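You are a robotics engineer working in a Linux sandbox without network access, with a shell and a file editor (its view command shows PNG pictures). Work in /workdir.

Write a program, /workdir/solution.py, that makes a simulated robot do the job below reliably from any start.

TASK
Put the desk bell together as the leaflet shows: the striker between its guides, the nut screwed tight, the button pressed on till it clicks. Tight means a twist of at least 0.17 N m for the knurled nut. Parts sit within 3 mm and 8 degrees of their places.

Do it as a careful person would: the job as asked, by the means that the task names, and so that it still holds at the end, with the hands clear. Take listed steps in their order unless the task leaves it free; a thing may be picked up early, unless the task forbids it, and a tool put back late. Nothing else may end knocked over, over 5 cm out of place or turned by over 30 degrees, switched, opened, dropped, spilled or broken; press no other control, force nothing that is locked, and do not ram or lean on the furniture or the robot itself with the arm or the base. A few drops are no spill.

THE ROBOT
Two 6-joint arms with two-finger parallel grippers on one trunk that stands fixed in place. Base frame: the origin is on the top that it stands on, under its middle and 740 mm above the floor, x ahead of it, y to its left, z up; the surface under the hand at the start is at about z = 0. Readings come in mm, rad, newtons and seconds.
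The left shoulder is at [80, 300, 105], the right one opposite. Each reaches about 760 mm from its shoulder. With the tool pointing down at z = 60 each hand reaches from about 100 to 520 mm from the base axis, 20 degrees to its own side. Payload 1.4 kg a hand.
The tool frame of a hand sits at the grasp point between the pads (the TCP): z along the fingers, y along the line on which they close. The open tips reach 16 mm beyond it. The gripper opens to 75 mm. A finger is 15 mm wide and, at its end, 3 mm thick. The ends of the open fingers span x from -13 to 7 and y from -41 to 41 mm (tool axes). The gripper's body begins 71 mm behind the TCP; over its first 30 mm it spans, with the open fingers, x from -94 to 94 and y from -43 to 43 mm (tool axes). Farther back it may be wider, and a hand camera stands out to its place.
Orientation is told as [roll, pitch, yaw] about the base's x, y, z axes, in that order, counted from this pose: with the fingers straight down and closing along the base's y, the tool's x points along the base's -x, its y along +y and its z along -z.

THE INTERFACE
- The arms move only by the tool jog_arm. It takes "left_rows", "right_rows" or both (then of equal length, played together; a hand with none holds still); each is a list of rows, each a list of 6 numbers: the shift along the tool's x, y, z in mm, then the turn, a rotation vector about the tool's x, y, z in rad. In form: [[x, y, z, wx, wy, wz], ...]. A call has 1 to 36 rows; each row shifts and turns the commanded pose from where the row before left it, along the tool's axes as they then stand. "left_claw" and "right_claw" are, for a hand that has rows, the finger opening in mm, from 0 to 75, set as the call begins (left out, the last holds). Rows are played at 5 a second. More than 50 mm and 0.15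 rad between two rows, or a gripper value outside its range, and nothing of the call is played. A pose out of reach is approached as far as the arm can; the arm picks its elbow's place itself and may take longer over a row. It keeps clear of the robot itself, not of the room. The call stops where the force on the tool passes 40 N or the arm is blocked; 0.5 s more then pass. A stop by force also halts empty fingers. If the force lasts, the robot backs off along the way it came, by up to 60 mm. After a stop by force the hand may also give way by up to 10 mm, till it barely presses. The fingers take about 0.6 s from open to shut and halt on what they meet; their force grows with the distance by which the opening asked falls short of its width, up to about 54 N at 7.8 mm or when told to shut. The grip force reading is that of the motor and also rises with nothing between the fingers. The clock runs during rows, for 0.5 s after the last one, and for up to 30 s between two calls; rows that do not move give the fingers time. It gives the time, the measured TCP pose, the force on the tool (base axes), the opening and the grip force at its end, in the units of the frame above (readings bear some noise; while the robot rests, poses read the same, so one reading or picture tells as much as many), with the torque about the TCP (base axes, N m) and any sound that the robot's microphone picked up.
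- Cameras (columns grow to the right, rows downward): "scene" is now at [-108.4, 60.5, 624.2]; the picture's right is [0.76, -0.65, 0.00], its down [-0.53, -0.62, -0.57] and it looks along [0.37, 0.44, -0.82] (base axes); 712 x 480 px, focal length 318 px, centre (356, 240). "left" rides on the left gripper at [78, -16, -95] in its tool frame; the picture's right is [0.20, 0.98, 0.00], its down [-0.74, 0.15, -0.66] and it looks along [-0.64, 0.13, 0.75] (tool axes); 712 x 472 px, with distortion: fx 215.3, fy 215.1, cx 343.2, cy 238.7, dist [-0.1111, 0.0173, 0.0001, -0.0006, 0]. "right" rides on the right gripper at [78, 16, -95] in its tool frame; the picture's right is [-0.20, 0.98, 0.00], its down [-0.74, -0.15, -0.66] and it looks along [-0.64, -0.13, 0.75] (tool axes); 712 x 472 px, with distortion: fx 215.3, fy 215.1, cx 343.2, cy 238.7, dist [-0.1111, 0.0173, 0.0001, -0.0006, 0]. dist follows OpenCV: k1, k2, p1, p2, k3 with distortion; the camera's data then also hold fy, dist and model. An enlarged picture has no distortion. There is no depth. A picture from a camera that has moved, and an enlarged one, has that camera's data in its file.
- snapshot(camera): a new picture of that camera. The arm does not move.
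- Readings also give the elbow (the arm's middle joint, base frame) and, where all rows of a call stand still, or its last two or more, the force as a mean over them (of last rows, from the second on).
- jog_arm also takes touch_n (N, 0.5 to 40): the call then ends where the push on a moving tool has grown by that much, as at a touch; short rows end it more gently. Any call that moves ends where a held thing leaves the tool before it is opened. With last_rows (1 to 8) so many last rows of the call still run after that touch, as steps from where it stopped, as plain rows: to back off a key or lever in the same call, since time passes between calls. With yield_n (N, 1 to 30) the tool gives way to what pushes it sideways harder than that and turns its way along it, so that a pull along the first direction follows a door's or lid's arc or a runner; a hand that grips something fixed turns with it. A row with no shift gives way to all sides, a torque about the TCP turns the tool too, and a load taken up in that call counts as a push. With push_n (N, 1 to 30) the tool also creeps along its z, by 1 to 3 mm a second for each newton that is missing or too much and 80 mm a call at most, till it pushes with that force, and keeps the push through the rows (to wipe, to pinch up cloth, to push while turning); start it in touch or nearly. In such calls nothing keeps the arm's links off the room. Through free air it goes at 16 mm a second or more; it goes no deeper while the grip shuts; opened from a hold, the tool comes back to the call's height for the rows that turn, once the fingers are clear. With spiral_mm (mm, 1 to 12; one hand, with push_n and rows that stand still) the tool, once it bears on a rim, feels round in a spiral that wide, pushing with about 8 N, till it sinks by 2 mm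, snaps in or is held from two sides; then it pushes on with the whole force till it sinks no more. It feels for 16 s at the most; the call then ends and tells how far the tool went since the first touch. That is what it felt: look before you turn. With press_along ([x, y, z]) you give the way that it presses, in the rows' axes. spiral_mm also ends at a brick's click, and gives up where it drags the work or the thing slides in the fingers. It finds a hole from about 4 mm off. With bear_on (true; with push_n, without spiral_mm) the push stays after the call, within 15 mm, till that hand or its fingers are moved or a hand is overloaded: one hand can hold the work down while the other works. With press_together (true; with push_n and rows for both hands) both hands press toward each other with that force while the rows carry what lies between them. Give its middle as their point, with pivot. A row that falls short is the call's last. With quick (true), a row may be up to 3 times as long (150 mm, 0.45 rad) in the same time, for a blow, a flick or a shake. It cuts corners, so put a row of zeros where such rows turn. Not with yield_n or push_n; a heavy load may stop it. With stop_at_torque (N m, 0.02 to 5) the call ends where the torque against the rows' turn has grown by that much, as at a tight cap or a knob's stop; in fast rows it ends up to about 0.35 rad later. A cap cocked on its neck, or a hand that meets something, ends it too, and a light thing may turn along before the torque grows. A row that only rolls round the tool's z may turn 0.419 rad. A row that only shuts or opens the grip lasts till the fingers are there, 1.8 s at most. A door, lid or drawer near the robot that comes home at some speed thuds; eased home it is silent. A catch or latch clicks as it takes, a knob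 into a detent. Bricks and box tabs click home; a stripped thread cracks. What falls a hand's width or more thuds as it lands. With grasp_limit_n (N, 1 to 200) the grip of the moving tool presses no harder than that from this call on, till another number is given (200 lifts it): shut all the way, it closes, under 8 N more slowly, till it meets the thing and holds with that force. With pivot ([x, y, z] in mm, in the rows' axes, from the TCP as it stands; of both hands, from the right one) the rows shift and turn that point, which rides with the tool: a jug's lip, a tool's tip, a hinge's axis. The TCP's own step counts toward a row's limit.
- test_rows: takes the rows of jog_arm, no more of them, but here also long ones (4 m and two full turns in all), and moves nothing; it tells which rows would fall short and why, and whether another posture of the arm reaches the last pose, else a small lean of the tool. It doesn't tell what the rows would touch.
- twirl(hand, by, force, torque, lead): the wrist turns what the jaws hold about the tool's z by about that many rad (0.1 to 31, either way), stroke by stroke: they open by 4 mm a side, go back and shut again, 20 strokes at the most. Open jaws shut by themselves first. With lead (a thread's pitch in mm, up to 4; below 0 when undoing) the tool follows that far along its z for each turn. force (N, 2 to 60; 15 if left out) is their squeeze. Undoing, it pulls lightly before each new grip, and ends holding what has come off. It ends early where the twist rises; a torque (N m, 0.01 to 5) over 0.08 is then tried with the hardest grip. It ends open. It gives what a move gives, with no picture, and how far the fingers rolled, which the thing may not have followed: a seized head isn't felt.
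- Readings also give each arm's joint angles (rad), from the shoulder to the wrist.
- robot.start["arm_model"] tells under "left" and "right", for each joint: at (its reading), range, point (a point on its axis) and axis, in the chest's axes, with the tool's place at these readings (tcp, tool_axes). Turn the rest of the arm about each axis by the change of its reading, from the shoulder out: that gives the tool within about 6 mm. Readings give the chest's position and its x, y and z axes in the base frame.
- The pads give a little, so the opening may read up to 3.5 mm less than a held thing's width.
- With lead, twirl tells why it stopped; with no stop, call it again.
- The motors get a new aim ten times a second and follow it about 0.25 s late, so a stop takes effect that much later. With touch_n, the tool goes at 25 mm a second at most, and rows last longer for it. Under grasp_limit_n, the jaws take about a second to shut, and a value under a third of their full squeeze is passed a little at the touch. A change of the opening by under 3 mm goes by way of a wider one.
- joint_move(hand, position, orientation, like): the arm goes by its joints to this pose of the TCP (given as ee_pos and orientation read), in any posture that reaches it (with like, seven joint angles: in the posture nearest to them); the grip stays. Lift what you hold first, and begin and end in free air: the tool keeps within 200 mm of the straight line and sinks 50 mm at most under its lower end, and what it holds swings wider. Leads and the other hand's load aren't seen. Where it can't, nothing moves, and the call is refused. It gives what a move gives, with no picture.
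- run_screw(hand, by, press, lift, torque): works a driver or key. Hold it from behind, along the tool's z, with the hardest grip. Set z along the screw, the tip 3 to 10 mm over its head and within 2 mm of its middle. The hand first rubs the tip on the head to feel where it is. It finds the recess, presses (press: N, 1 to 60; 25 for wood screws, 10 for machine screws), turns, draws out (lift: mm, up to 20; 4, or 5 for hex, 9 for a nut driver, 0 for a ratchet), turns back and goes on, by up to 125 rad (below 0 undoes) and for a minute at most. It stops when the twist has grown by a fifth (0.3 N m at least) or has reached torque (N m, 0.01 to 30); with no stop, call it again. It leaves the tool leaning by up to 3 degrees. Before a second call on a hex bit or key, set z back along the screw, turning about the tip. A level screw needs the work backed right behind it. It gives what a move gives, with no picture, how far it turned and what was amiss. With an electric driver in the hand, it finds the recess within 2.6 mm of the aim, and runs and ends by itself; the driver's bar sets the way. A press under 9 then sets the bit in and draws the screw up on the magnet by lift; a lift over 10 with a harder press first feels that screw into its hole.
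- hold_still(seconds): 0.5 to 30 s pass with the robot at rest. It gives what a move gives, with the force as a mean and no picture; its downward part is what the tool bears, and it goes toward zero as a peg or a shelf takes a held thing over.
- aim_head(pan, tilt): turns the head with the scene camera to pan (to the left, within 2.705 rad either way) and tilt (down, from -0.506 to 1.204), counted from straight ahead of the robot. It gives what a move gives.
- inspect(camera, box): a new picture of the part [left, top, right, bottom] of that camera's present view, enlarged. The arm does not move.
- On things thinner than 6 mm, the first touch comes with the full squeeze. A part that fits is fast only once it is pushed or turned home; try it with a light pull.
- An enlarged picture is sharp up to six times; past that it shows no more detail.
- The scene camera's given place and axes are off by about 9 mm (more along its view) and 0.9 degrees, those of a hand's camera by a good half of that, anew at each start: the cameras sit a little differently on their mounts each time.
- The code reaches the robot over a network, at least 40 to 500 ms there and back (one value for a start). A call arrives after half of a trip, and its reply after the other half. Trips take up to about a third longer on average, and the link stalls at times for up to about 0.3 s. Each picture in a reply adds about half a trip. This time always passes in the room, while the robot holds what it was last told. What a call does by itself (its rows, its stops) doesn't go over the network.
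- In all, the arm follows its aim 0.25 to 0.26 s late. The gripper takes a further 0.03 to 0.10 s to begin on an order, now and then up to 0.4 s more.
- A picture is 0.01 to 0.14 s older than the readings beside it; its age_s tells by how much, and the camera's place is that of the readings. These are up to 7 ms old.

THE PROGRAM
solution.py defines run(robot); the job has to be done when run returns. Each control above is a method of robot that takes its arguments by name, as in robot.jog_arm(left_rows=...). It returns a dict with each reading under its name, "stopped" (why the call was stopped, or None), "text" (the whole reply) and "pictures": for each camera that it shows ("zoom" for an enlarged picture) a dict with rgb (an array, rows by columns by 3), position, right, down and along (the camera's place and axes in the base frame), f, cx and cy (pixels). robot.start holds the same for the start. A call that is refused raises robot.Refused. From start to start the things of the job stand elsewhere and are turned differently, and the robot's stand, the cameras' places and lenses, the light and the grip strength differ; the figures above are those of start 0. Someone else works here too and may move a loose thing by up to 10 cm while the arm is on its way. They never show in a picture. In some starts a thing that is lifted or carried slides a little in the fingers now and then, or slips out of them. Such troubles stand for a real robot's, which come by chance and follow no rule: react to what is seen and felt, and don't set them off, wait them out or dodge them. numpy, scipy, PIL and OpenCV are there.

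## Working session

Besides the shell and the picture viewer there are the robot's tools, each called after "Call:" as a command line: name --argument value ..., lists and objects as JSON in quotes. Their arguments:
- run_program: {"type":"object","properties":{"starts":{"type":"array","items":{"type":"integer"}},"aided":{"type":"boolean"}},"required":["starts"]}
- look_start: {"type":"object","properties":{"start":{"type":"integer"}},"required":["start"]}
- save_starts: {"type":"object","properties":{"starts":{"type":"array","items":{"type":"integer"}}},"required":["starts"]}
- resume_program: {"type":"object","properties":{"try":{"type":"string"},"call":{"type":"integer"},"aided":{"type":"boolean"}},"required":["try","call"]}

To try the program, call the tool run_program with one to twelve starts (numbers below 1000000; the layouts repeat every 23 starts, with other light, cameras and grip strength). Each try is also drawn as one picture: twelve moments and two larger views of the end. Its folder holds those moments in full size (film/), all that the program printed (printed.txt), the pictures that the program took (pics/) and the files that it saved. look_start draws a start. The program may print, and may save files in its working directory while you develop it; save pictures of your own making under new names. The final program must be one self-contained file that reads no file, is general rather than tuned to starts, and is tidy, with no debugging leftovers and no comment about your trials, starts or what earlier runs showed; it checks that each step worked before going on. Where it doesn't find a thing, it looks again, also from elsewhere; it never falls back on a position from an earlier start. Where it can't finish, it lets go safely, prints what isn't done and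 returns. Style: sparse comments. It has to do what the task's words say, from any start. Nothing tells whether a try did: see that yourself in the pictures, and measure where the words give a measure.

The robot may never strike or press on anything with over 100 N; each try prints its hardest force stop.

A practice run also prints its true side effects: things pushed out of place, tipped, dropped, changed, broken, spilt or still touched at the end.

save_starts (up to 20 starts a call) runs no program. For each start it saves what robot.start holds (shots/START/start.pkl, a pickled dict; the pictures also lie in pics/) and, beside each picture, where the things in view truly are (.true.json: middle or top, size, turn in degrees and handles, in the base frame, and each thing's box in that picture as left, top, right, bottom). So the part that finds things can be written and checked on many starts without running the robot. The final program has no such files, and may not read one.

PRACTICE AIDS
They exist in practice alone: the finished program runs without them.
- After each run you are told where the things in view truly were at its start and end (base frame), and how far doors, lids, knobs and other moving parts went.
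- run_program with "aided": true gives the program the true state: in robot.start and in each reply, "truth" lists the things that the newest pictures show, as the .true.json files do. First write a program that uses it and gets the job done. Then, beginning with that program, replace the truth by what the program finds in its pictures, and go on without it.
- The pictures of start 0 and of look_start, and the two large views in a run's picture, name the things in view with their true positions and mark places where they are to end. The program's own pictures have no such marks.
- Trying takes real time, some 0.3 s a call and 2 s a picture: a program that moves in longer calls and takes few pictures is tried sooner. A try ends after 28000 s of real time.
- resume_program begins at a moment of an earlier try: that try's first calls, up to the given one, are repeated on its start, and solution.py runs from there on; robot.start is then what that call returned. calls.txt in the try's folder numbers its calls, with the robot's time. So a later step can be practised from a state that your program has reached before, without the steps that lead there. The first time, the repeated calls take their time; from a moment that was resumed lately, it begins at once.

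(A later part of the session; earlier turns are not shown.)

```bash
cd /workdir && cat src/h_job.py
```

```text
CIRCUIT = ((125, 0, 0.2), (95, 0.9, 0), (90, 1.7, 0), (100, 1.3, 0.4), (90, 0, -0.15), (95, -1.0, 0.35), (88, -1.6, 0))
GLANCES = [(95, yaw, lean) for lean in (0.1, -0.2, 0.4, -0.5) for yaw in (0, 1.3, -1.3)]


class Job(Scout):
    def attempt(self, step, *args):
        try:
            step(*args)
        except Again as why:
            self.why = why
            self.note('AGAIN', None, None, why)
            self.back_off()
            return False
        return True

    def persist(self, step, *args):
        if not any(self.attempt(step, *args) for _ in range(14)):
            raise Failed(self.why)

    def back_off(self):
        arm = self.arm
        if self.held and self.empty():
            self.note('lost', None, None, self.held.name, arm.width, arm.tool[:3, 3])
            self.lose()
        if arm.adrift:
            arm.rest()
        low = apply(arm.tool, [TIP, *self.load()])[:, 2].min()
        links = self.room.raised(arm.tool, min(85 - low, 45))
        if low < 80 and links is not None:
            arm.follow(arm.swing(arm.links, links, 60))

    def empty(self):
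        return self.arm.width < max(self.grip.width - 4, 1)

    def near(self, thing, p):
        return thing in self.places and np.linalg.norm(self.places[thing][:2, 3] - p[:2]) < 10

    def lose(self):
        """Enters where a part that has left the fingers may have come down."""
        part, p = self.held.whole, apply(self.arm.tool @ self.hold, UP * self.held.entry)
        self.grip, self.traces[part] = None, p
        self.strays.add(part)
        if self.near(FOOT, p):
            self.built[part] = part.seat + 5 * (part is NUT)
        elif self.near(PEGS.get(part), p):
            self.places[part] = shifted(self.places[PEGS[part]], UP * part.rest)

    def move(self, T, speed=50, free=True):
        if not self.arm.line(T, speed, free=free) and np.linalg.norm((self.arm.tool - T)[:3, 3]) > 5:
            raise Again('the arm was stopped')

    def confirm(self, part, doubt, view=None):
        """Sights a part; the step is begun anew where it has been moved."""
        was = self.places[part]
        if not (self.sight(part, doubt, view) or self.sight(part, doubt + 15)):
            self.traces[part.whole] = self.places.pop(part)[:3, 3]
            raise Again(f'the {part.name} is not where it was')
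        if np.linalg.norm((self.places[part] - was)[:2, 3]) > doubt + 8:
            raise Again(f'the {part.name} has moved')

    def visit(self, part, vantages):
        """Looks at a part from the first of these vantages that the arm can take."""
        self.locate(part.whole)
        self.spread(min(75, 2 * part.radius + 16))
        poses = (self.vantage(self.places[part][:3, 3], part, *vantage) for vantage in vantages)
        T = next((T for T in poses if T is not None), None)
        if T is None:
            raise Again(f'the hand can not get over the {part.name}')
        self.travel(T)
        self.gauged = self.gauged or self.gauge_fingers()
        self.confirm(part, 35 if part in self.unsure else 10)

    def identify(self, form):
        """Tells how a fallen part lies, from close looks from several sides."""
        part, p, matches = form.whole, apply(self.places.pop(form), form.middle) * [1, 1, 0], []
        self.unsure.remove(form)
        self.traces[part] = p
        self.spread(5)
        for T in itertools.islice((T for glance in GLANCES for T in [self.vantage(p, part, *glance)] if T is not None), 3):
            self.travel(T)
            C = self.arm.camera
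            view = self.arm.picture(apply(inv(C), p + corners(form, 25)))
            for way in (way for way in self.missing() if way.whole is part):
                matches += sorted(self.spot(way, view, C, [p], 22, 0.4), key=lambda c: -c[0])[:1]
        self.note('identify', None, None, [(NAME[id(way)], round(share, 2)) for share, way, _ in matches])
        if not matches:
            self.blanks.append(p)
            raise Again(f'the {part.name} is not to be made out')
        _, form, W = max(matches, key=lambda c: c[0] + sum(share - 0.4 for share, way, _ in matches if way is c[1]))
        backwards = form in FALLS[NUT] and W[:3, 0] @ self.axis < 0
        self.places[form] = W @ upright(yaw=PI * backwards)
        self.confirm(form, 12)
        return form

    def calibrate(self):
        """Learns the arm's errors from the foot, seen from several sides."""
        seen = sum(self.attempt(self.visit, FOOT, [vantage]) for vantage in CIRCUIT)
        for vantage in CIRCUIT:
            seen += seen < 5 and self.attempt(self.visit, FOOT, [vantage])
        self.note('body', None, None, seen, self.body.x[:27] * 1000)
        if seen < 3 or not self.gauged:
            raise Failed('the hand could not be measured against the foot')

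    def meeting(self, part):
        """The height on the bell at which a part first meets it."""
        return PLUNGER.seat + PLUNGER.height if part is BUTTON else POST_TOP

    def bell_stance(self, grip):
        part = grip.part
        rise = self.meeting(part) + 12 - part.entry - part.seat
        return grip.fits and self.room.stance(self.on_bell(part.seat), grip.level, rise, part.round, 1.4, [FOOT, part])

    def table_stance(self, W, grip):
        under = [thing for thing in (FOOT, *PEGS.values()) if self.near(thing, W[:3, 3])]
        return self.room.stance(W, grip, 28, grip.part.round, skip=[grip.part] + under)

    def righting(self, grip):
        """A stance for letting go of a fallen part so that it tips upright, or from its head onto its side."""
        part, options = grip.part, []
        for tilt in TILTS:
            H, release = in_hand(tilt, 0), copy.copy(grip)
            up = (inv(H) @ grip.pose @ part.pose)[2, 2]
            gain = lean_of(part.pose) - np.arccos(abs(up) if part.whole in (SPACER, WASHER) else up)
            if gain > 1.05:
                release.pose = in_hand(tilt, -grip.height(inv(H)))
                stances = (self.room.stance(upright(spot), release, 28, True, skip=[part]) for spot in self.free_spots(part)[:30:6])
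                options += [(cost + 8 * (PI / 2 - gain), T) for cost, T in itertools.islice(filter(None, stances), 1)]
        return min(options, key=lambda c: c[0], default=None)

    def onward(self, grip):
        """The stance that follows on a pick."""
        return self.righting(grip) if grip.part.toppled else self.bell_stance(grip.restated())

    def choose(self, options, then):
        """The best grip and tool pose on a standing part among those that also have the stance that `then` gives."""
        best = None
        for grip in options:
            if best and grip.cost > best[0]:
                break
            W = self.places[grip.part]
            put = self.room.stances(W, grip, 28, grip.part.round) and then(grip)
            take = put and self.table_stance(W, grip)
            if take and (not best or grip.cost + take[0] + put[0] < best[0]):
                best = grip.cost + take[0] + put[0], grip, take[1]
        return best and best[1:]

    def free_spots(self, part):
        """Clear places within the patch of table that things have stood on, those best for the arm first."""
        stood = {**{other.whole: W[:3, 3] for other, W in self.places.items()}, **self.taken}
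        patch = cv2.convexHull(np.float32([np.zeros(2), self.chain.base] + [p[:2] for p in stood.values()]))
        spots = np.array([np.r_[self.chain.base + r * np.array([np.cos(a), np.sin(a)]), 0]
                          for r in range(150, 430, 20) for a in np.arange(-1.5, 1.3, 0.08)])
        gaps = [self.room.to_leaflet(spots) - 40, np.linalg.norm(spots, axis=1) - 130]
        gaps += [np.linalg.norm((spots - W[:3, 3])[:, :2], axis=1) - other.reach for other, W in self.places.items() if other is not part]
        if WASHER in stood and PLUNGER in stood:
            gaps.append(to_segment(spots, stood[WASHER], stood[PLUNGER]) - 40)
        found = [(abs(self.chain.polar(p)[0] - 270) + 3 * max(80 - gap, 0), p) for p, gap in zip(spots, np.min(gaps, 0))
                 if gap > 25 + part.reach and cv2.pointPolygonTest(patch, (p[0], p[1]), False) > 0]
        return [p for _, p in sorted(found, key=lambda c: c[0])]

    def halts(self, part):
        """Poses on the table from which a part could be taken to the bell."""
        wanted = list(itertools.islice(filter(self.onward, grips(part)), 4))
        for spot in self.free_spots(part)[:30:5] if part is not PLUNGER else ():
            options = []
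            for yaw in [0] if part.round else np.arange(18) * PI / 9:
                S = upright(spot, yaw)
                options += [(g.cost + stance[0], yaw) for g in wanted for stance in [self.table_stance(S, g)] if stance]
            for yaw in dict.fromkeys(yaw for _, yaw in sorted(options)):
                yield upright(spot, yaw)

    def ferry(self, part):
        """Moves a part that no grip can take straight to the bell."""
        options = [g for g in grips(part) if self.room.stances(self.places[part], g, 28, part.round)]
        for S in self.halts(part) if options else ():
            plan = self.choose(options, lambda g: self.table_stance(S, g.level))
            if plan:
                self.pick(part, *plan)
                self.set_down(S)
                return True

    def set_down(self, S):
        stance = self.table_stance(S, self.grip)
        if not stance:
            raise Again(f'the {self.held.name} can not be set down there')
        self.lower(stance[1], S[2, 3])

    def lower(self, T, level=0.0):
        """Takes the tool to T, lowers the held part to that level, lets go and draws back."""
        arm, part, S, floor = self.arm, self.held, T @ self.hold, upright(UP * level)
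        self.travel(backed(T, floor, 25))
        self.check_hold()
        self.move(backed(S @ inv(self.hold), floor, 4), 30)
        arm.sink(self.hold[:3, 3], self.grip.height(arm.tool, level) + 1.5)
        W = arm.tool @ self.hold
        self.let_go()
        self.traces[part.whole], self.axis = W[:3, 3], (W @ part.pose)[:3, 2]
        if lean_of(W) < 0.5:
            self.places[part] = upright([*W[:2, 3], level], yaw_of(W))
        self.move(backed(arm.tool, floor, part.height + 12))

    def reach_round(self, grip):
        """Lowers the open fingers round a standing part until they are lined up with it."""
        arm, part, point = self.arm, grip.part, apply(grip.pose, grip.point)
        for rise in (min(part.height - grip.point[2] + 10, 22), -0.3):
            self.move(backed(self.places[part] @ inv(grip.pose), self.places[part], rise))
            self.confirm(part, 3)
        for _ in range(3):
            miss = apply(self.places[part], grip.point) - apply(arm.tool, point)
            across = arm.tool[:3, 1] @ (miss * [1, 1, 0])
            self.note('miss', None, None, miss, across)
            if not -(0.8 if grip.thin else 1.5) < miss[2] < 3.5:
                arm.sink(point, -miss[2] + 0.5 * np.sign(-miss[2]))
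            elif abs(across) > 1.2 or np.linalg.norm(miss[:2]) > 2.5:
                arm.centre(point, apply(arm.tool, point) + miss * [1, 1, 0], 0.8)
            else:
                break
            self.confirm(part, 3)

    def pick(self, part, grip, T):
        arm = self.arm
        self.note('grip', None, None, NAME[id(part)], grip.tilt, grip.width, grip.level is not grip, self.chain.rough(T))
        W = self.places[part] = T @ grip.pose
        self.room.tried.append(T)
        self.spread(grip.opening)
        self.travel(backed(T, W, 28))
        self.confirm(part, 6)
        self.reach_round(grip)
        self.note('before', None, None, (inv(grip.pose) @ inv(arm.tool) @ self.places[part])[:3, 3])
        arm.grip(0, 6, grasp_limit_n=part.squeeze)
        self.note('shut', None, None, arm.width, arm.reply['left_gripper_force'])
        if abs(arm.width + 1 - grip.width) > 3:
            arm.grip(grip.opening)
            raise Again(f'the fingers missed the {part.name}')
        self.room.tried.clear()
        self.taken.setdefault(part.whole, self.places[part][:3, 3])
        if part in PEGS:
            self.places.setdefault(PEGS[part], upright(self.taken[part] * [1, 1, 0]))
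        grip.pose, grip.level = inv(arm.tool) @ self.places.pop(part), grip
        self.grip, self.looks, self.clear, self.body.thing = grip, 0, 0.0, None
        if part is PLUNGER:
            grip.pose, self.looks = self.between_pads(grip.pose), 3
        else:
            self.look_in_hand()
        self.move(backed(arm.tool, W, 26), 40)
        self.check_hold()

    def check_hold(self, view=None):
        if self.empty() or not self.look_in_hand(view):
            raise Again(f'the {self.held.name} is not held as it was')

    def let_go(self):
        self.arm.grip(self.grip.width + 10, 2)
        self.grip = None

    def look_at_work(self, doubt=2):
        """Gives the held part's pose in the bell's frame."""
        view = self.frame(FOOT, doubt)
        self.check_hold(view)
        self.confirm(FOOT, doubt, view)
        return inv(self.places[FOOT]) @ self.arm.tool @ self.hold

    def over(self, height, turn):
        return self.on_bell(height, turn) @ inv(self.hold)

    def thread(self, part, turn):
        """Lines the held part up with the post and lowers it until it has entered."""
        arm, meet = self.arm, self.meeting(part) - part.entry
        for _ in range(4):
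            self.move(self.over(meet + 5, turn), 25)
            for _ in range(5):
                self.look_at_work()
                point, target = apply(self.hold, UP * part.entry), apply(self.places[FOOT], UP * self.meeting(part))
                miss = arm.aside(point, target)
                self.note('aside', None, None, miss, 'gap', (apply(arm.tool, point) - target)[2], 'lean', np.degrees((arm.tool @ self.hold)[:2, 2]))
                if np.linalg.norm(miss) < 0.55 or lean_of(arm.tool @ self.hold) > 0.1:
                    break
                gap = (apply(arm.tool, point) - target)[2]
                if gap < 1.5:
                    arm.sink(point, gap - 4)
                arm.centre(point, target, 0.35, self.over(meet, turn)[:3, :3] if part is STRIKER else None)
                self.note('centred', None, None, arm.aside(point, target))
            if np.linalg.norm(miss) >= 0.55:
                continue
            arm.sink(point, (apply(arm.tool, point) - target)[2] + (9 if part is PLUNGER else 6))
            self.body.touched(0.3)
            P = self.look_at_work()
            self.note('entered', None, None, apply(P, UP * part.entry) - UP * self.meeting(part), arm.reply['left_wrist_force'])
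            if apply(P, UP * part.entry)[2] < self.meeting(part) - (4.5 if part is PLUNGER else 2.2) or part is BUTTON:
                return
            if part is PLUNGER:
                eye = apply(inv(self.places[FOOT]), arm.camera[:3, 3])
                deeper = np.clip((eye[2] - POST_TOP + 0.3) / (eye[2] - P[2, 3]), 0.96, 1.04)
                self.grip.pose = self.body.mount @ at_depths(inv(self.body.mount) @ self.hold, np.zeros(3), [deeper])[0]
        raise Again(f'the {part.name} did not go on')

    def put_on(self, part):
        arm = self.arm
        stance = self.onward(self.grip)
        if not stance:
            S = next((S for S in self.halts(self.held) if self.table_stance(S, self.grip)), None)
            if S is not None:
                self.set_down(S)
            raise Again(f'the {part.name} has to be gripped anew')
        if self.held.toppled:
            self.lower(stance[1])
            raise Again(f'the {part.name} had to be stood up')
        self.grip = self.grip.restated()
        turn = yaw_of(inv(self.places[FOOT]) @ stance[1] @ self.hold)
        self.travel(self.over(max(self.meeting(part) - part.entry, POST_TOP) + 11, turn))
        self.look_at_work(8)
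        arm.clicked = False
        self.thread(part, turn)
        if part is BUTTON:
            self.press((6, 11, 16))
        elif part is not NUT:
            if part is STRIKER:
                self.move(self.over(part.seat + 10, turn), 30, False)
                P = self.look_at_work()
                self.note('yaw', None, None, np.degrees(yaw_of(P)), apply(P, [[0, 0, 0], HAMMER]))
            tips = apply(inv(self.hold), self.grip.pads())[:, 2].min()
            self.move(self.over(max(part.seat - 0.5, POST_TOP + 2 - tips if part is PLUNGER else 0), turn), 30, False)
        self.body.touched(0.5)
        if not (part is BUTTON and arm.clicked):
            entry = apply(self.look_at_work(), UP * part.entry)
            self.note('seated', None, None, entry, part.seat + part.entry, arm.reply['left_wrist_force'])
            if entry[2] > min(part.seat + part.entry + 11, self.meeting(part) - 2) or np.linalg.norm(entry[:2]) > 5:
                raise Again(f'the {part.name} did not go down')
        self.let_go()
        self.built[part] = part.seat + 5 * (part is NUT)
        self.move(shifted(arm.tool, UP * max(10, self.meeting(part) + 8 - apply(arm.tool, TIP)[2])))

    def seat_of(self, part):
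        """Height and turn of a part on the bell, or None."""
        view = self.frame(FOOT, 3)
        self.confirm(FOOT, 3, view)
        return self.look_on_bell(part, view, self.built[part] + np.arange(-6 if part is NUT else -2, 7, 2))

    def check_seat(self, part):
        """Makes sure that a part is home; one that isn't is entered as waiting again."""
        seen = FOOT in self.places and self.seat_of(part)
        for vantage in CIRCUIT:
            if seen and self.home(part, *seen):
                return
            if self.attempt(self.visit, FOOT, [vantage]):
                before, seen = seen, self.seat_of(part)
                if before and seen and not self.home(part, *seen):
                    break
        del self.built[part]
        if seen:
            missed_thread = part is NUT and seen[0] < NUT.seat + 2
            self.places[UPTURNED_NUT if missed_thread else part] = self.on_bell(*seen)
        raise Again(f'the {part.name} does not sit right')

    def home(self, part, height, turn):
        return abs(height - self.built[part]) < {NUT: 3, BUTTON: 5}.get(part, 2.5) and (part is not STRIKER or abs(turn) < 0.14)

    def press(self, forces):
        """Presses down on the bell's axis, harder and harder, until it clicks."""
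        arm = self.arm
        point, start = apply(self.places[FOOT], UP * BUTTON.seat), arm.links
        for force in forces:
            if not arm.clicked:
                arm.play(arm.bearing([start] * 3, point, [force - 2.5, force]))
                self.note('press', None, None, force, arm.reply['left_wrist_force'], apply(inv(self.places[FOOT]) @ arm.tool, TIP), arm.clicked)
        arm.relax()

    def press_home(self):
        """Presses the button with the shut fingertips."""
        arm, top = self.arm, BUTTON.seat + BUTTON.height
        self.locate(FOOT)
        plans = ((in_hand(grip.tilt, 0), self.bell_stance(grip)) for grip in grips(BUTTON))
        tips, stance = next((plan for plan in plans if plan[1]), (None, None))
        if not stance:
            raise Failed('the button is out of reach')
        turn = yaw_of(inv(self.places[FOOT]) @ stance[1] @ tips)
        self.spread(3)
        self.travel(self.on_bell(top + 22, turn) @ inv(tips))
        self.confirm(FOOT, 8)
        self.move(self.on_bell(top + 9, turn) @ inv(tips), 30)
        self.confirm(FOOT, 3)
        arm.centre(tips[:3, 3], apply(self.places[FOOT], UP * top), 0.8)
        arm.sink(tips[:3, 3], (arm.tool @ tips)[2, 3] - top - 1)
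        self.press((6, 11, 16, 20, 24))
        self.body.touched(0.5)
        self.move(shifted(arm.tool, UP * 15))
        if not arm.clicked:
            raise Again('the button did not click')

    def sweep(self):
        """The grip on the nut that gives the hand its longest stroke, with that stroke's middle and length."""
        arm, axis, best = self.arm, apply(self.places[FOOT], UP * NUT.seat), (-np.inf, None)
        turns = self.chain.polar(axis)[1] + PI - yaw_of(self.places[FOOT]) + np.arange(15, -16, -1) * 0.2
        for grip in sorted((Grip(NUT, tilt) for tilt in TILTS), key=lambda grip: grip.cost):
            path = {turn: self.chain.rough(self.on_bell(NUT.seat + 1, turn) @ inv(grip.pose)) for turn in turns}
            free = [t for t, q in path.items() if arm.slack(q) > 0.03 and q[2] > 0.7 and self.room.gap(q, 38, [FOOT]) > 0]
            if len(free) > 2 and len(free) - 6 * grip.cost > best[0]:
                aims = arm.bearing([path[t] for t in free[:1] + free], axis, 24)
                free = [t for t, aim in zip(free, aims) if self.room.clearance(aim + self.body.x[:6], 38) > 5]
                for run in (list(run) for ok, run in itertools.groupby(turns, lambda t: t in free) if ok):
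                    if len(run) > 2 and len(run) - 6 * grip.cost > best[0]:
                        best = len(run) - 6 * grip.cost, (grip, (run[0] + run[-1]) / 2, run[0] - run[-1])
        if not best[1]:
            raise Failed('the nut is out of reach')
        return best[1]

    def arc(self, T, angles):
        return [self.chain.solve(self.on_bell(0, a) @ inv(self.places[FOOT]) @ T) for a in angles]

    def round_nut(self, grip, level, middle, turn):
        """Takes the open fingers round the nut to that turn from the middle of their sweep."""
        now = wrap(yaw_of(inv(self.places[FOOT]) @ self.arm.tool @ grip.pose) - middle)
        ease = 0.5 - 0.5 * np.cos(np.linspace(0, PI, int(abs(turn - now) / 0.09) + 4))
        self.arm.follow(self.arc(self.on_bell(level, middle + now) @ inv(grip.pose), (turn - now) * ease[1:]))

    def stroke(self, grip, level, angle):
        """Grips the nut and turns it, bearing on it so that the foot stays put. True once the twist is high."""
        arm, grasp, axis = self.arm, grip.pose[:3, 3], apply(self.places[FOOT], UP * level)
        miss = axis - apply(arm.tool, grasp)
        for _ in range(3):
            arm.centre(grasp, axis, 0.6)
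            high = (apply(arm.tool, grasp) - axis)[2]
            if abs(high) < 1.5:
                break
            arm.sink(grasp, high)
        self.note('regrip', None, None, miss, axis - apply(arm.tool, grasp))
        if abs(arm.grip(0, 5, grasp_limit_n=200) + 1 - grip.width) > 3:
            arm.grip(38)
            raise Again('the fingers missed the nut')
        path = self.arc(arm.tool, np.r_[0, 0, np.arange(0, -angle - 0.01, -0.1)])
        aims = arm.bearing(path, axis, np.r_[10, np.full(len(path) - 2, 18)])
        twists, rows, done, tight = [0], 2, True, False
        while aims and done and not tight:
            done, aims = arm.play(aims[:rows]), aims[rows:]
            twists.append(arm.reply['left_ft_torque'][2])
            tight = twists[-1] > 0.42 or min(twists[-3:]) > 0.32
            rows = 1 if twists[-1] > 0.19 else 3 if self.built[NUT] < NUT.seat + 1.5 else 9
        self.note('twists', None, None, twists, arm.reply['left_wrist_force'], arm.width)
        arm.relax()
        arm.grip(38, 2)
        self.body.touched(0.7)
        return tight

    def screw(self):
        arm, level = self.arm, NUT.seat + 1
        self.locate(FOOT)
        self.spread(38)
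        grip, middle, angle = self.sweep()
        self.note('sweep', None, None, grip.tilt, angle)
        self.travel(self.on_bell(level + 22, middle) @ inv(grip.pose))
        self.confirm(FOOT, 8)
        self.move(self.on_bell(level + 1, middle) @ inv(grip.pose), 30)
        for _ in range(int(50 / angle) + 1):
            self.confirm(FOOT, 4)
            self.round_nut(grip, level, middle, angle / 2)
            seen = self.seat_of(NUT)
            self.built[NUT] = seen[0] if seen else self.built[NUT]
            if self.stroke(grip, level, angle):
                break
            self.built[NUT] = max(NUT.seat - 0.5, self.built[NUT] - 0.2 * angle)
        else:
            raise Failed('the nut does not get tight')
        self.built[NUT] = NUT.seat - 0.5
        if grip.tilt:
            self.round_nut(grip, level, middle, 0)
        self.move(shifted(arm.tool, UP * 20))
        seen = self.seat_of(NUT)
        if not seen or seen[0] > NUT.seat + 2.5:
            raise Again('the nut is not down')

    def take(self, part):
        part = self.locate(part)
        if part in self.unsure and part.whole in self.strays and part.whole in FALLS:
            part = self.identify(part)
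        elif part in self.unsure:
            self.visit(part, GLANCES)
        self.spread(min(75, 2 * part.radius + 16))
        plan = self.choose(grips(part), self.onward)
        if plan:
            return self.pick(part, *plan)
        if not self.ferry(part):
            raise Failed(f'the {part.name} is out of reach')
        raise Again(f'the {part.name} has to be gripped anew')

    def fit(self, part):
        if FOOT not in self.places or FOOT in self.unsure:
            self.visit(FOOT, GLANCES)
        if part not in self.built:
            if not self.held:
                self.take(part)
            self.put_on(part)
        self.check_seat(part)
        self.done.append(part)

    def work(self):
        if not self.gauged:
            self.persist(self.search_with_head)
            self.calibrate()
            self.attempt(self.search_with_hand, ORDER)
        for part in ORDER[len(self.done):]:
            self.mark('before' + part.name)
            self.persist(self.fit, part)
            if part is NUT:
                self.persist(self.screw)
        if not self.arm.clicked:
            self.persist(self.press_home)

    def leave(self):
        """Sets down what the hand still holds and takes the hand clear."""
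        if self.held:
            spots = [self.taken[self.held]] * (self.held.rest > 0) + self.free_spots(self.held)[:40:8]
            any(self.attempt(self.set_down, upright(spot, yaw_of(self.arm.tool @ self.hold))) for spot in spots)
        if not self.held:
            self.attempt(self.travel, self.station(self.chain.polar(self.arm.tool[:3, 3])[1], 230))
```

```bash
cd /workdir && cat src/a_kin.py src/b_vis.py src/c_parts.py
```

```text
import copy
import itertools
import re

import cv2
import numpy as np
from scipy.spatial.transform import Rotation as Rot

PI = np.pi
UP = np.array([0.0, 0.0, 1.0])
DOWN = np.diag([-1.0, 1.0, -1.0])


class Failed(Exception):
    """The job can't be finished."""


    """A step has to be begun anew."""


def rot(v):
    return cv2.Rodrigues(np.asarray(v, float).reshape(3, 1))[0]


def rotvec(R):
    return Rot.from_matrix(R).as_rotvec()


def pose(R, p):
    T = np.eye(4)
    T[:3, :3], T[:3, 3] = R, p
    return T


def inv(T):
    return pose(T[:3, :3].T, -T[:3, :3].T @ T[:3, 3])


def apply(T, P):
    return np.asarray(P, float) @ T[:3, :3].T + T[:3, 3]


def unit(v):
    return np.asarray(v, float) / np.linalg.norm(v)


def shifted(T, d):
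    return pose(T[:3, :3], T[:3, 3] + d)


def upright(p=(0, 0, 0), yaw=0.0):
    return pose(rot(UP * yaw), p)


def turned(T, turn, point):
    """The pose turned about a point; both are given in the frame that it stands in."""
    R = rot(turn)
    return pose(R, point - R @ point) @ T


def yaw_of(T):
    return np.arctan2(T[1, 0], T[0, 0])


def lean_of(T):
    return np.arccos(np.clip(T[2, 2], -1, 1))


def wrap(a):
    return (a + PI) % (2 * PI) - PI


def read_pose(r):
    return pose(Rot.from_euler('xyz', r['left_orientation']).as_matrix() @ DOWN, r['left_ee_pos'])


def camera_pose(pic):
    return pose(Rot.from_matrix(np.c_[pic['right'], pic['down'], pic['along']]).as_matrix(), pic['position'])


class Chain:
    """The left arm's six joints, from the model that the robot gives."""

    def __init__(self, start):
        m, live = start['arm_model']['left'], [0, 1, 3, 4, 5, 6]
        C, c = np.array(start['chest axes'], float).T, np.array(start['chest position'], float)
        self.q0 = np.array(m['at'])[live]
        self.lo, self.hi = np.array(m['range'])[live].T
        self.axes = np.array([unit(C @ m['axis'][j]) for j in live])
        self.points = np.array([C @ m['point'][j] + c for j in live])
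        self.T0 = pose(Rot.from_matrix(C @ np.array(m['tool_axes']).T).as_matrix(), C @ m['tcp'] + c)
        T, _, p = self.frames(np.array([0, 0, 1, 1, 1, 0]) * PI / 2)
        wrist = np.array([p[5, 0], p[5, 1], p[4, 2]])
        self.base, self.level, self.wrist = p[0, :2], T[:3, :3], apply(inv(T), wrist)
        flat = [x[0] - p[0, 0] + 1j * x[2] for x in (p[1], p[2], p[3], wrist)]
        self.shoulder, (self.upper, self.fore, self.neck) = flat[0], np.diff(flat)

    def frames(self, q):
        R, p = np.eye(3), np.zeros(3)
        axes, points = [], []
        for a, o, d in zip(self.axes, self.points, q - self.q0):
            axes.append(R @ a)
            points.append(R @ o + p)
            S = rot(a * d)
            R, p = R @ S, p + R @ (o - S @ o)
        return pose(R, p) @ self.T0, np.array(axes), np.array(points)

    def fk(self, q):
        return self.frames(q)[0]

    def jacobian(self, q, X):
        _, axes, points = self.frames(q)
        return np.vstack([np.cross(axes, X - points).T, axes.T])

    def weight(self, q):
        """Rough torque of gravity on each joint, N m."""
        T, axes, p = self.frames(q)
        centres = np.array([(p[1] + p[2]) / 2, (p[2] + p[3]) / 2, p[4], p[5], apply(T, [-35, 0, -110])])
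        mass = np.array([1.4, 1.0, 0.45, 0.4, 0.8]) * (np.arange(1, 6) >= np.arange(6)[:, None])
        moment = mass @ centres - mass.sum(1)[:, None] * p
        return 0.00981 * (moment[:, 0] * axes[:, 1] - moment[:, 1] * axes[:, 0])

    def rough(self, T):
        """Joint angles for a tool pose, elbow up; None where the arm is too short."""
        w = apply(T, self.wrist)
        d = w[:2] - self.base
        az = np.arctan2(d[1], d[0])
        E = rot(-az * UP) @ T[:3, :3] @ self.level.T
        pitch, roll = np.arctan2(E[0, 2], E[2, 2]), np.arcsin(np.clip(-E[1, 2], -1, 1))
        v = np.hypot(*d) + 1j * w[2] - self.neck * np.exp(-1j * pitch) - self.shoulder
        a, b = abs(self.upper), abs(self.fore)
        c = (a * a + abs(v) ** 2 - b * b) / (2 * a * abs(v))
        if abs(c) >= 0.995:
            return None
        upper = a * np.exp(1j * (np.angle(v) + np.arccos(c)))
        q2, q23 = np.angle(self.upper / upper), np.angle(self.fore / (v - upper))
        return np.array([-az, q2, q23 - q2 + PI / 2, pitch - q23 + PI / 2, roll + PI / 2, np.arctan2(E[1, 0], E[1, 1])])

    def solve(self, T, q=None):
        q = self.rough(T) if q is None else q
        if q is None:
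            raise Again('a pose is out of reach')
        for _ in range(3):
            A = self.fk(q)
            gap = np.r_[T[:3, 3] - A[:3, 3], rotvec(T[:3, :3] @ A[:3, :3].T)]
            q = q + np.linalg.lstsq(self.jacobian(q, A[:3, 3]), gap, rcond=1e-5)[0]
        return q

    def polar(self, p):
        d = p[:2] - self.base
        return np.hypot(*d), np.arctan2(d[1], d[0])

    def outward(self, p):
        return unit(np.r_[p[:2] - self.base, 0])


class Lathe:
    """A solid of revolution: (radius, height, sharp) corners, running out, up and in."""

    def __init__(self, corners, at=(0, 0, 0), step=0.5):
        p = np.array(corners, float)
        self.r, self.z, self.sharp = p.T
        self.at = np.array(at, float)
        d = np.roll(p[:, :2], -1, 0) - p[:, :2]
        self.length = np.maximum(np.hypot(*d.T), 1e-6)
        self.d = d / self.length[:, None]
        self.n = np.c_[self.d[:, 1], -self.d[:, 0]]
        count = (2 * PI * self.r / step).astype(int)
        self.ring = np.repeat(np.arange(len(p)), count)
        self.angle = np.concatenate([(np.arange(k) + 0.37 * i % 1) * 2 * PI / max(k, 1) for i, k in enumerate(count)])
        count = np.round(self.length / step).astype(int) * (self.r + np.roll(self.r, -1) > 0) * (abs(self.n[:, 0]) > 0.05)
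        self.wall = np.repeat(np.arange(len(p)), count)
        self.share = np.concatenate([(np.arange(k) + 0.5) / max(k, 1) for k in count])
        self.z0 = self.z.min() - 0.3
        grid = np.zeros((int((self.z.max() - self.z0) * 10) + 5, int(self.r.max() * 10) + 5), np.uint8)
        cv2.fillPoly(grid, [np.int32(np.c_[self.r, self.z - self.z0] * 160)], 1, shift=4)
        self.grid = cv2.erode(grid, np.ones((3, 3), np.uint8)).astype(bool)

    def edges(self, eye):
        eye = eye - self.at
        rho, phi, h = np.hypot(eye[0], eye[1]) + 1e-6, np.arctan2(eye[1], eye[0]), eye[2]
        i, t = self.ring, self.angle
        a, b = (n[:, 0] * (rho * np.cos(t) - self.r[i]) + n[:, 1] * (h - self.z[i]) > 0 for n in (self.n[i - 1], self.n[i]))
        keep = (a != b) | (a & (self.sharp[i] > 0))
        i, t, j = i[keep], t[keep] + phi, self.wall
        c = (self.n[j, 0] * self.r[j] - self.n[j, 1] * (h - self.z[j])) / (self.n[j, 0] * rho)
        keep = abs(c) < 1
        j, s, u = np.tile(j[keep], 2), np.tile(self.share[keep], 2), phi + np.r_[np.arccos(c[keep]), -np.arccos(c[keep])]
        k, s, w = np.r_[i, j], np.r_[np.zeros(len(i)), s * self.length[j]], np.r_[t, u]
        r, z = self.r[k] + s * self.d[k, 0], self.z[k] + s * self.d[k, 1]
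        along = np.r_[np.c_[-np.sin(t), np.cos(t), 0 * t], np.c_[self.d[j, 0] * np.cos(u), self.d[j, 0] * np.sin(u), self.d[j, 1]]]
        return np.c_[r * np.cos(w), r * np.sin(w), z] + self.at, along

    def holds(self, X):
        X = X - self.at.astype(np.float32)
        i = np.clip((X[..., 2] - self.z0) * 10 + 0.5, 0, self.grid.shape[0] - 1).astype(np.int32)
        j = np.minimum(np.hypot(X[..., 0], X[..., 1]) * 10 + 0.5, self.grid.shape[1] - 1).astype(np.int32)
        return self.grid[i, j]


class Wire:
    """Straight edges along the given runs of corners, and a test for what lies inside their solid."""

    def __init__(self, runs, holds=lambda X: np.zeros(X.shape[:-1], bool), step=0.5):
        P, D = [], []
        for run in runs:
            for a, b in zip(run, run[1:]):
                k = max(1, int(np.linalg.norm(np.subtract(b, a)) / step))
                P.append(a + np.outer((np.arange(k) + 0.5) / k, np.subtract(b, a)))
                D.append(np.tile(unit(np.subtract(b, a)), (k, 1)))
        self.P, self.D, self.holds = np.concatenate(P), np.concatenate(D), holds

    def edges(self, eye):
        return self.P, self.D


class Screen:
    """A lifted solid that only hides what lies behind it."""

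    def __init__(self, solid, lift):
        self.holds = lambda X: solid.holds(X - np.float32(UP * lift))

    def edges(self, eye):
        return np.zeros((2, 0, 3))


class Posed:
    """A solid at another pose."""

    def __init__(self, solid, T):
        self.solid, self.T, self.back = solid, T, np.float32(inv(T))

    def edges(self, eye):
        P, D = self.solid.edges(apply(self.back, eye))
        return apply(self.T, P), D @ self.T[:3, :3].T

    def holds(self, X):
        return self.solid.holds(X @ self.back[:3, :3].T + self.back[:3, 3])


def rectangle(x0, x1, y0, y1, z):
    return [(x0, y0, z), (x1, y0, z), (x1, y1, z), (x0, y1, z), (x0, y0, z)]


MARCH = np.r_[np.arange(0.4, 8, 0.6), np.arange(8, 60, 1.5), np.arange(60, 135, 3)].astype(np.float32)


def outline(solids, eye, hiding=()):
    """Edge points and their directions as seen from eye; hiding lists (solids, pose in this frame) in the way."""
    P, D = (np.concatenate(x) for x in zip(*(s.edges(eye) for s in solids)))
    ray = eye - P
    ray /= np.linalg.norm(ray, axis=1, keepdims=True)
    X = (P[:, None] + ray[:, None] * MARCH[:, None]).astype(np.float32)
    hidden = np.zeros(len(P), bool)
    for group, T in [(solids, np.eye(4))] + list(hiding):
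        Y = (X - T[:3, 3].astype(np.float32)) @ T[:3, :3].astype(np.float32)
        for s in group:
            hidden |= s.holds(Y).any(1)
    return P[~hidden], D[~hidden]


class View:
    """A picture without distortion; poses given to its methods are in its camera's frame."""

    def __init__(self, pic):
        self.rgb, self.f, self.c = pic['rgb'], pic['f'], np.array([pic['cx'], pic['cy']]) - 0.5
        self.size = np.array(self.rgb.shape[1::-1])
        x = np.sqrt(self.rgb.astype(np.float32) + 6)
        x *= 10 / np.percentile(x[::8, ::8], 75)
        self.img = cv2.GaussianBlur(x @ np.float32([[.3, 1.1, .5], [.5, -1.1, .5], [.2, 0, -1]]), (0, 0), 0.8)
        self.evidence = {}

    def pixel(self, X):
        return self.c + self.f * X[..., :2] / np.maximum(X[..., 2:], 1.0)

    def draw(self, solids, T, hiding=(), margin=2):
        back = inv(T)
        P, D = outline(solids, back[:3, 3], [(s, back @ H) for s, H in hiding])
        u = self.pixel(apply(T, P))
        d = self.pixel(apply(T, P + 0.1 * D)) - u
        n = np.c_[d[:, 1], -d[:, 0]] / (np.linalg.norm(d, axis=1, keepdims=True) + 1e-9)
        ok = ((u > margin) & (u < self.size - 1 - margin)).all(1)
        return P[ok], u[ok], n[ok]

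    def probe(self, u, n, reach):
        """Offset along n and strength of the likeliest edge within reach pixels."""
        s = np.arange(-reach - 2, reach + 3, dtype=np.float32)
        line = 0
        for side in (-2, -1, 0, 1, 2):
            g = np.float32((u + side * np.c_[-n[:, 1], n[:, 0]])[:, None] + n[:, None] * s[:, None])
            line = line + cv2.remap(self.img, g[..., 0], g[..., 1], cv2.INTER_LINEAR, borderMode=cv2.BORDER_REPLICATE) / 5
        g = np.linalg.norm(line[:, 2:] - line[:, :-2], axis=2) / 2
        mid = g[:, 1:-1]
        peak = (mid >= g[:, :-2]) & (mid > g[:, 2:])
        k = np.argmax(peak * mid / (mid + 0.15) * np.exp(-0.5 * (s[2:-2] / (0.8 * reach)) ** 2), 1)
        i = np.arange(len(u))
        a, b, c = g[i, k], g[i, k + 1], g[i, k + 2]
        return s[2:-2][k] + np.clip(0.5 * (a - c) / np.minimum(a - 2 * b + c, -1e-6), -0.5, 0.5), b * peak[i, k]

    def refine(self, solids, T, lean=0.01, spin=1e-3, hiding=(), reaches=(6, 4, 3, 2, 2)):
        """The pose that lays the outline on the picture's edges, and the share of the outline that meets one."""
        first, W = T, 1 / np.r_[30, 30, 30, lean, lean, spin] ** 2
        for reach in reaches:
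            P, u, n = self.draw(solids, T, hiding)
            if len(P) < 15:
                return T, 0.0
            off, g = self.probe(u, n, reach)
            goal, strong = (u * n).sum(1) + off, g ** 2 / (g ** 2 + 0.07 ** 2)
            for _ in range(4):
                X = apply(T, P)
                e = goal - (self.pixel(X) * n).sum(1)
                a = np.c_[n, -(n * X[:, :2]).sum(1) / X[:, 2]] * (self.f / X[:, 2:]) @ T[:3, :3]
                J = np.c_[a, np.cross(P, a)]
                w = 0.3 * strong / (1 + (e / (0.3 * reach)) ** 2) ** 2
                D = inv(T) @ first
                d = np.linalg.solve(J.T @ (J * w[:, None]) + np.diag(W), J.T @ (w * e) + W * np.r_[D[:3, 3], rotvec(D[:3, :3])])
                T = T @ pose(rot(d[3:]), d[:3])
        return T, float(np.sum(strong * np.exp(-0.5 * (e / 0.8) ** 2)) / max(len(P), 100))

    def maps(self, k):
        """Edge evidence in twelve directions at 1/k size."""
        if k not in self.evidence:
            img = cv2.resize(self.img, None, fx=1 / k, fy=1 / k, interpolation=cv2.INTER_AREA)
            img = cv2.GaussianBlur(img, (0, 0), 0.5)
            gx, gy = cv2.Sobel(img, -1, 1, 0, scale=1 / 8), cv2.Sobel(img, -1, 0, 1, scale=1 / 8)
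            xx, xy, yy = (gx * gx).sum(2), (gx * gy).sum(2), (gy * gy).sum(2)
            self.evidence[k] = []
            for a in np.arange(12) * PI / 12:
                c, s = np.float32(np.cos(a)), np.float32(np.sin(a))
                g = np.sqrt(np.maximum(c * c * xx + 2 * c * s * xy + s * s * yy, 0))
                g = np.maximum(g - 1.5 * np.sqrt(np.maximum(xx + yy - g * g, 0)), 0)
                g = g / (g + 0.12)
                self.evidence[k].append(cv2.GaussianBlur(g, (0, 0), 0.7) - 0.7 * cv2.GaussianBlur(g, (0, 0), 4))
        return self.evidence[k]

    def score(self, P, D, poses, k):
        """Mean edge evidence at points P with directions D, for each of many poses."""
        maps, R = np.array(self.maps(k)), poses[:, :3, :3].transpose(0, 2, 1)
        X = P @ R + poses[:, None, :3, 3]
        u = self.pixel(X)
        d = self.pixel(X + 0.1 * D @ R) - u
        way = np.round(np.arctan2(-d[..., 0], d[..., 1]) * 12 / PI).astype(int) % 12
        u = np.round((u + 0.5) / k - 0.5).astype(int)
        v = np.clip(u, 0, np.array(maps.shape[:0:-1]) - 1)
        return (maps[way, v[..., 1], v[..., 0]] * (u == v).all(-1)).mean(1)

    def swivel(self, solids, T, point):
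        """The pose turned about its upright through a point until it best meets the picture's edges."""
        turns = np.array([T @ turned(np.eye(4), a * UP, point) for a in np.arange(-20, 21) * 0.015])
        return turns[self.score(*outline(solids, inv(T)[:3, 3]), turns, 3).argmax()]

    def colours(self, u):
        """How much lighter, warmer and redder an outline is within than round it, and how warm it is round it."""
        masks = [np.zeros(self.rgb.shape[:2], np.uint8) for _ in range(3)]
        for mask, scale in zip(masks, (0.9, 1.3, 1.9)):
            cv2.fillConvexPoly(mask, cv2.convexHull(np.int32(u.mean(0) + (u - u.mean(0)) * scale)), 1)
        inner, outer = (np.log(np.median(np.r_[self.rgb[m], [[99, 99, 99]]], 0) + 8) for m in (masks[0] > 0, masks[2] > masks[1]))
        d = inner - outer
        return d.mean(), d[0] - d[2], d[0] - d[1], outer[0] - outer[2]

    def seek(self, solids, guesses, span, hiding=(), best=3, k=3, least=-1.0):
        """Slides each guessed pose up to span mm across the picture; gives the best few poses."""
        R = int(np.clip(span * self.f / guesses[0][2, 3] / k, 2, 120))
        pad = 2 * R + 2
        maps = [cv2.copyMakeBorder(m, pad, pad, pad, pad, cv2.BORDER_CONSTANT, value=0.02) for m in self.maps(k)]
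        found = []
        for T in guesses:
            P, u, n = self.draw(solids, T, hiding, margin=-R * k)
            if len(P) < 15:
                continue
            pick = np.linspace(0, len(P) - 1, min(len(P), 220)).astype(int)
            way = np.round(np.arctan2(n[pick, 1], n[pick, 0]) * 12 / PI).astype(int) % 12
            S = np.zeros((2 * R + 1, 2 * R + 1), np.float32)
            for (x, y), m in zip(np.round((u[pick] + 0.5) / k - 0.5).astype(int) + pad, way):
                S += maps[m][y - R:y + R + 1, x - R:x + R + 1]
            depth = apply(T, P.mean(0))[2]
            for _ in range(2):
                y, x = np.unravel_index(S.argmax(), S.shape)
                found.append((S[y, x] / len(pick), shifted(T, np.array([x - R, y - R, 0]) * k * depth / self.f)))
                cv2.circle(S, (int(x), int(y)), 4, -1e3, -1)
        return [T for score, T in sorted(found, key=lambda c: -c[0])[:best] if score > least]

    def find(self, solids, guesses, span, hiding=(), best=3, k=3, **freedom):
        tries = self.seek(solids, guesses, span, hiding, best, k) if span else guesses
        fits = [self.refine(solids, T, hiding=hiding, **freedom) for T in tries]
        return max(fits, key=lambda c: c[1], default=(guesses[0], 0.0))


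def at_depths(T, point, scales):
    """The pose moved along the line of sight to one of its points."""
    return [shifted(T, apply(T, point) * (s - 1)) for s in scales]


# Shapes in mm, each standing on z = 0 with its axis along z.

def tube(radius, height, bore, lift=0.0):
    return Lathe([(bore + 0.85, 0, 0), (radius, 0, 0), (radius, height, 1), (bore + 0.85, height, 1),
                  (bore, height - 0.85, 1), (bore, 0.85, 0)], UP * lift)


def fingers(width, margin=0.4):
    def holds(X):
        x, y, up = X[..., 0], abs(X[..., 1]) - width / 2, 15.7 - X[..., 2]
        return np.min([up, y - 0.1, np.maximum(2.7 + 0.178 * up, 0.415 * up - 3.8) - y, 6.7 - x, 0.8 * x + 4.4 + 0.62 * up], 0) > -margin

    corners = [(-29.4, 0.1, -15), (-5.5, 0.1, 15.6), (6.1, 0.1, 15.74), (6.7, 2.76, 15.8), (6.7, 7.72, -12), (6.7, 18.53, -38)]
    return [Wire([[(x, s * (width / 2 + y), z) for x, y, z in corners] for s in (-1, 1)], holds, step=0.7)]


class Part:
    """tips: height of the fingertips when it is gripped; entry: height of the place that first meets the bell;
    seat: its height on the bell; rest: its height where it waits; reach: its extent, where it isn't round."""

    def __init__(self, name, solids, radius, height, tips=0.0, squeeze=20, entry=0.0, seat=0.0, rest=0.0, reach=None):
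        self.name, self.solids, self.radius, self.height = name, solids, radius, height
        self.tips, self.squeeze, self.entry, self.seat, self.rest = tips, squeeze, entry, seat, rest
        self.round, self.reach = reach is None, reach or radius
        self.middle, self.showing = UP * height * 0.7, solids
        self.whole, self.pose, self.handles = self, np.eye(4), ()

    @property
    def toppled(self):
        """Whether it has to be stood up on the table first; the plunger can't stand there."""
        return self.pose[2, 2] < 0.5 and self.whole is not PLUNGER


class Fallen(Part):
    """A part as it may lie after a fall: turned about y, z and y (degrees), with the place to grip it along y at that level.
    handles: places to grip it along x instead, as (x, y, width, tips)."""

    def __init__(self, part, turn, grasp, level, radius, height, tips, reach=None, handles=()):
        R = Rot.from_euler('yzy', turn, degrees=True).as_matrix()
        T = pose(R, UP * level - R @ grasp)
        super().__init__(part.name, [Posed(s, T) for s in part.solids], radius, height, tips, part.squeeze, reach=reach)
        self.whole, self.pose, self.middle, self.handles = part, T, UP * level, handles


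POST_TOP = 55.0
HAMMER = np.array([17.75, 0, 0])
TIP = np.array([0, 0, 15.8])

GUIDES = Wire([rectangle(12.9, 23.1, s * 6.36, s * 8.93, 18.2) for s in (-1, 1)])
FOOT = Part('foot', [Lathe([(0, 0, 0), (42, 0, 0), (42, 6.2, 1), (36, 11.2, 0), (26, 12.5, 0), (0, 12.5, 0)], step=1.2),
                     Lathe([(0, 12.5, 0), (4.9, 12.5, 0), (4.9, 42.4, 1), (4.9, 53.6, 0), (3.9, 55, 1), (3.35, 55, 1),
                            (2.44, 53.8, 1), (2.44, 20, 0), (0, 20, 0)])], 42, POST_TOP)
STRIKER = Part('striker', [tube(8.95, 4, 5.3), Lathe([(0, 0, 0), (5.5, 0, 0), (5.5, 13.2, 0), (4, 15.1, 1), (0, 15.1, 0)], HAMMER)],
               8.95, 15, tips=0.0, seat=13, reach=24)
SPACER = Part('spacer', [tube(8.44, 22, 5.32)], 8.44, 22, tips=13.5, seat=17)
WASHER = Part('washer', [Lathe([(5.37, 0, 0), (10.96, 0, 0), (10.96, 4.05, 1), (5.37, 4.05, 1)])], 11, 4, tips=-2.0, squeeze=12, seat=39, rest=14)
GONG = Part('gong', [Lathe([(27.5, 0, 0), (29, 0, 0), (29, 7, 0), (28.9, 9, 0), (28.6, 11, 0), (28, 13, 0), (27.2, 15, 0), (26.1, 17, 0),
                           (24.7, 19, 0), (23.45, 20.5, 0), (22, 22, 0), (20.3, 23.35, 0), (18.3, 24.6, 0), (15.5, 25.9, 0),
                           (12.5, 26.8, 0), (9, 27.45, 0), (5.35, 27.8, 1), (5.35, 26.5, 0)], step=0.9)],
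            29, 28, tips=0.1, entry=26.3, seat=17)
NUT = Part('nut', [tube(12.43, 9.6, 5.13)], 12.5, 10, tips=1.5, seat=45)
STEM = [(1.95, 40, 0), (4.5, 40, 0), (4.5, 49.1, 1), (2, 49.1, 0), (2, 54.2, 0), (1.15, 55, 1), (0, 55, 0)]
PLUNGER = Part('plunger', [Lathe([(0, 0, 0), (1.1, 0, 0), (1.95, 1, 0)] + STEM, step=0.4)], 4.5, 55, tips=42, seat=20, rest=8)
BUTTON = Part('button', [Lathe([(0, 0, 0), (8, 0, 0), (8, 9.9, 1), (5, 12, 0), (0, 12, 0)])], 8, 12, tips=2.0, squeeze=40, seat=69)
ORDER = [STRIKER, SPACER, WASHER, GONG, NUT, PLUNGER, BUTTON]
STRIKER.middle = np.array([6.0, 0, 4])
PLUNGER.showing = [Lathe([(0, 19, 0), (1.95, 19, 0)] + STEM, step=0.4)]
SOCKET = Lathe([(0, 0, 0), (6.5, 0, 0), (6.5, 18, 1), (3.2, 18, 1), (3.2, 10, 0), (0, 10, 0)])
PEGS = {WASHER: Part('peg', [], 7, 26), PLUNGER: Part('socket', [], 7, 26)}
FALLS = {STRIKER: [*(Fallen(STRIKER, (0, s * 78.8, 90), (7.15, 0, 3), 7.55, 16, 18, 1.5, 20, [(4.5, s * 10.4, 15.1, 2), (-1, -s * 7, 4, 6)])
                     for s in (-1, 1)),
                   Fallen(STRIKER, (26, 90, 180), (7.15, 0, 6.6), 4.7, 17.3, 18, 0, 20, [(0, -8, 17.9, 1), (0, 9.5, 11, 4)])],
         SPACER: [Fallen(SPACER, (0, 0, 90), 11 * UP, 8.44, 8.44, 17, 3, 14, [(0, 0, 22, 3)])],
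         WASHER: [Fallen(WASHER, (0, 0, 0), 2 * UP, 2, 11, 4, 0), Fallen(WASHER, (0, 0, 90), 2 * UP, 11, 11, 22, 7, 12, [(0, 0, 4, 10)])],
         NUT: [Fallen(NUT, (0, 0, 90), 4.8 * UP, 12.43, 12.5, 25, 8, 14, [(0, 0, 9.6, 10)])],
         PLUNGER: [Fallen(PLUNGER, (0, 0, 86.3), 44.5 * UP, 4.8, 4.5, 9, 0, 45)],
         BUTTON: [Fallen(BUTTON, (0, 0, 90), 5 * UP, 8, 8, 16, 3.5, 11, [(1, 0, 12, 4)]), Fallen(BUTTON, (0, 0, 180), 5 * UP, 7, 8, 12, 3)]}
UPTURNED_NUT = Fallen(NUT, (0, 0, 180), 4.8 * UP, 4.8, 12.5, 10, 1.5)


def has_colour(part, light, warm, red, ground):
    if part.whole is PLUNGER and part is not PLUNGER:
        return True
    part = part.whole
    if part in (WASHER, PLUNGER):
        return red > 0.4 if part is WASHER else ground > 0.4 and red < 0.3
    if part in (STRIKER, NUT):
        return warm > 0.4 and red < 0.4 and ground < 0.45
    low, high = {FOOT: (-3, -0.4), BUTTON: (-3, -0.85), GONG: (-0.75, 0.3), SPACER: (-0.7, 0.3)}[part]
    return low < light < high and abs(warm) < 0.2 and ground < 0.45


def leaflet():
    turn = np.arange(13) * PI / 6
    runs = [rectangle(-210, 210, 0, 306, 0)] + [[(-201, s, 0), (201, s, 0)] for s in (96.5, 185.5, 273.5)]
    runs += [[(x, s, 0), (x, 273.5, 0)] for x, s in ((-100.5, 96.5), (0, 8.5), (100.5, 96.5))]
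    runs += [np.c_[100 + 35 * np.cos(turn), 46.5 + 35 * np.sin(turn), 0 * turn]]
    runs = [apply(pose(rot([PI / 3, 0, 0]), LEAFLET_EDGE), run) for run in runs]
    return Wire([runs[0], runs[-1]], step=16), Wire(runs[1:-1], step=8)


LEAFLET_EDGE = np.array([0, -96.5, 0])
LEAFLET = leaflet()
```

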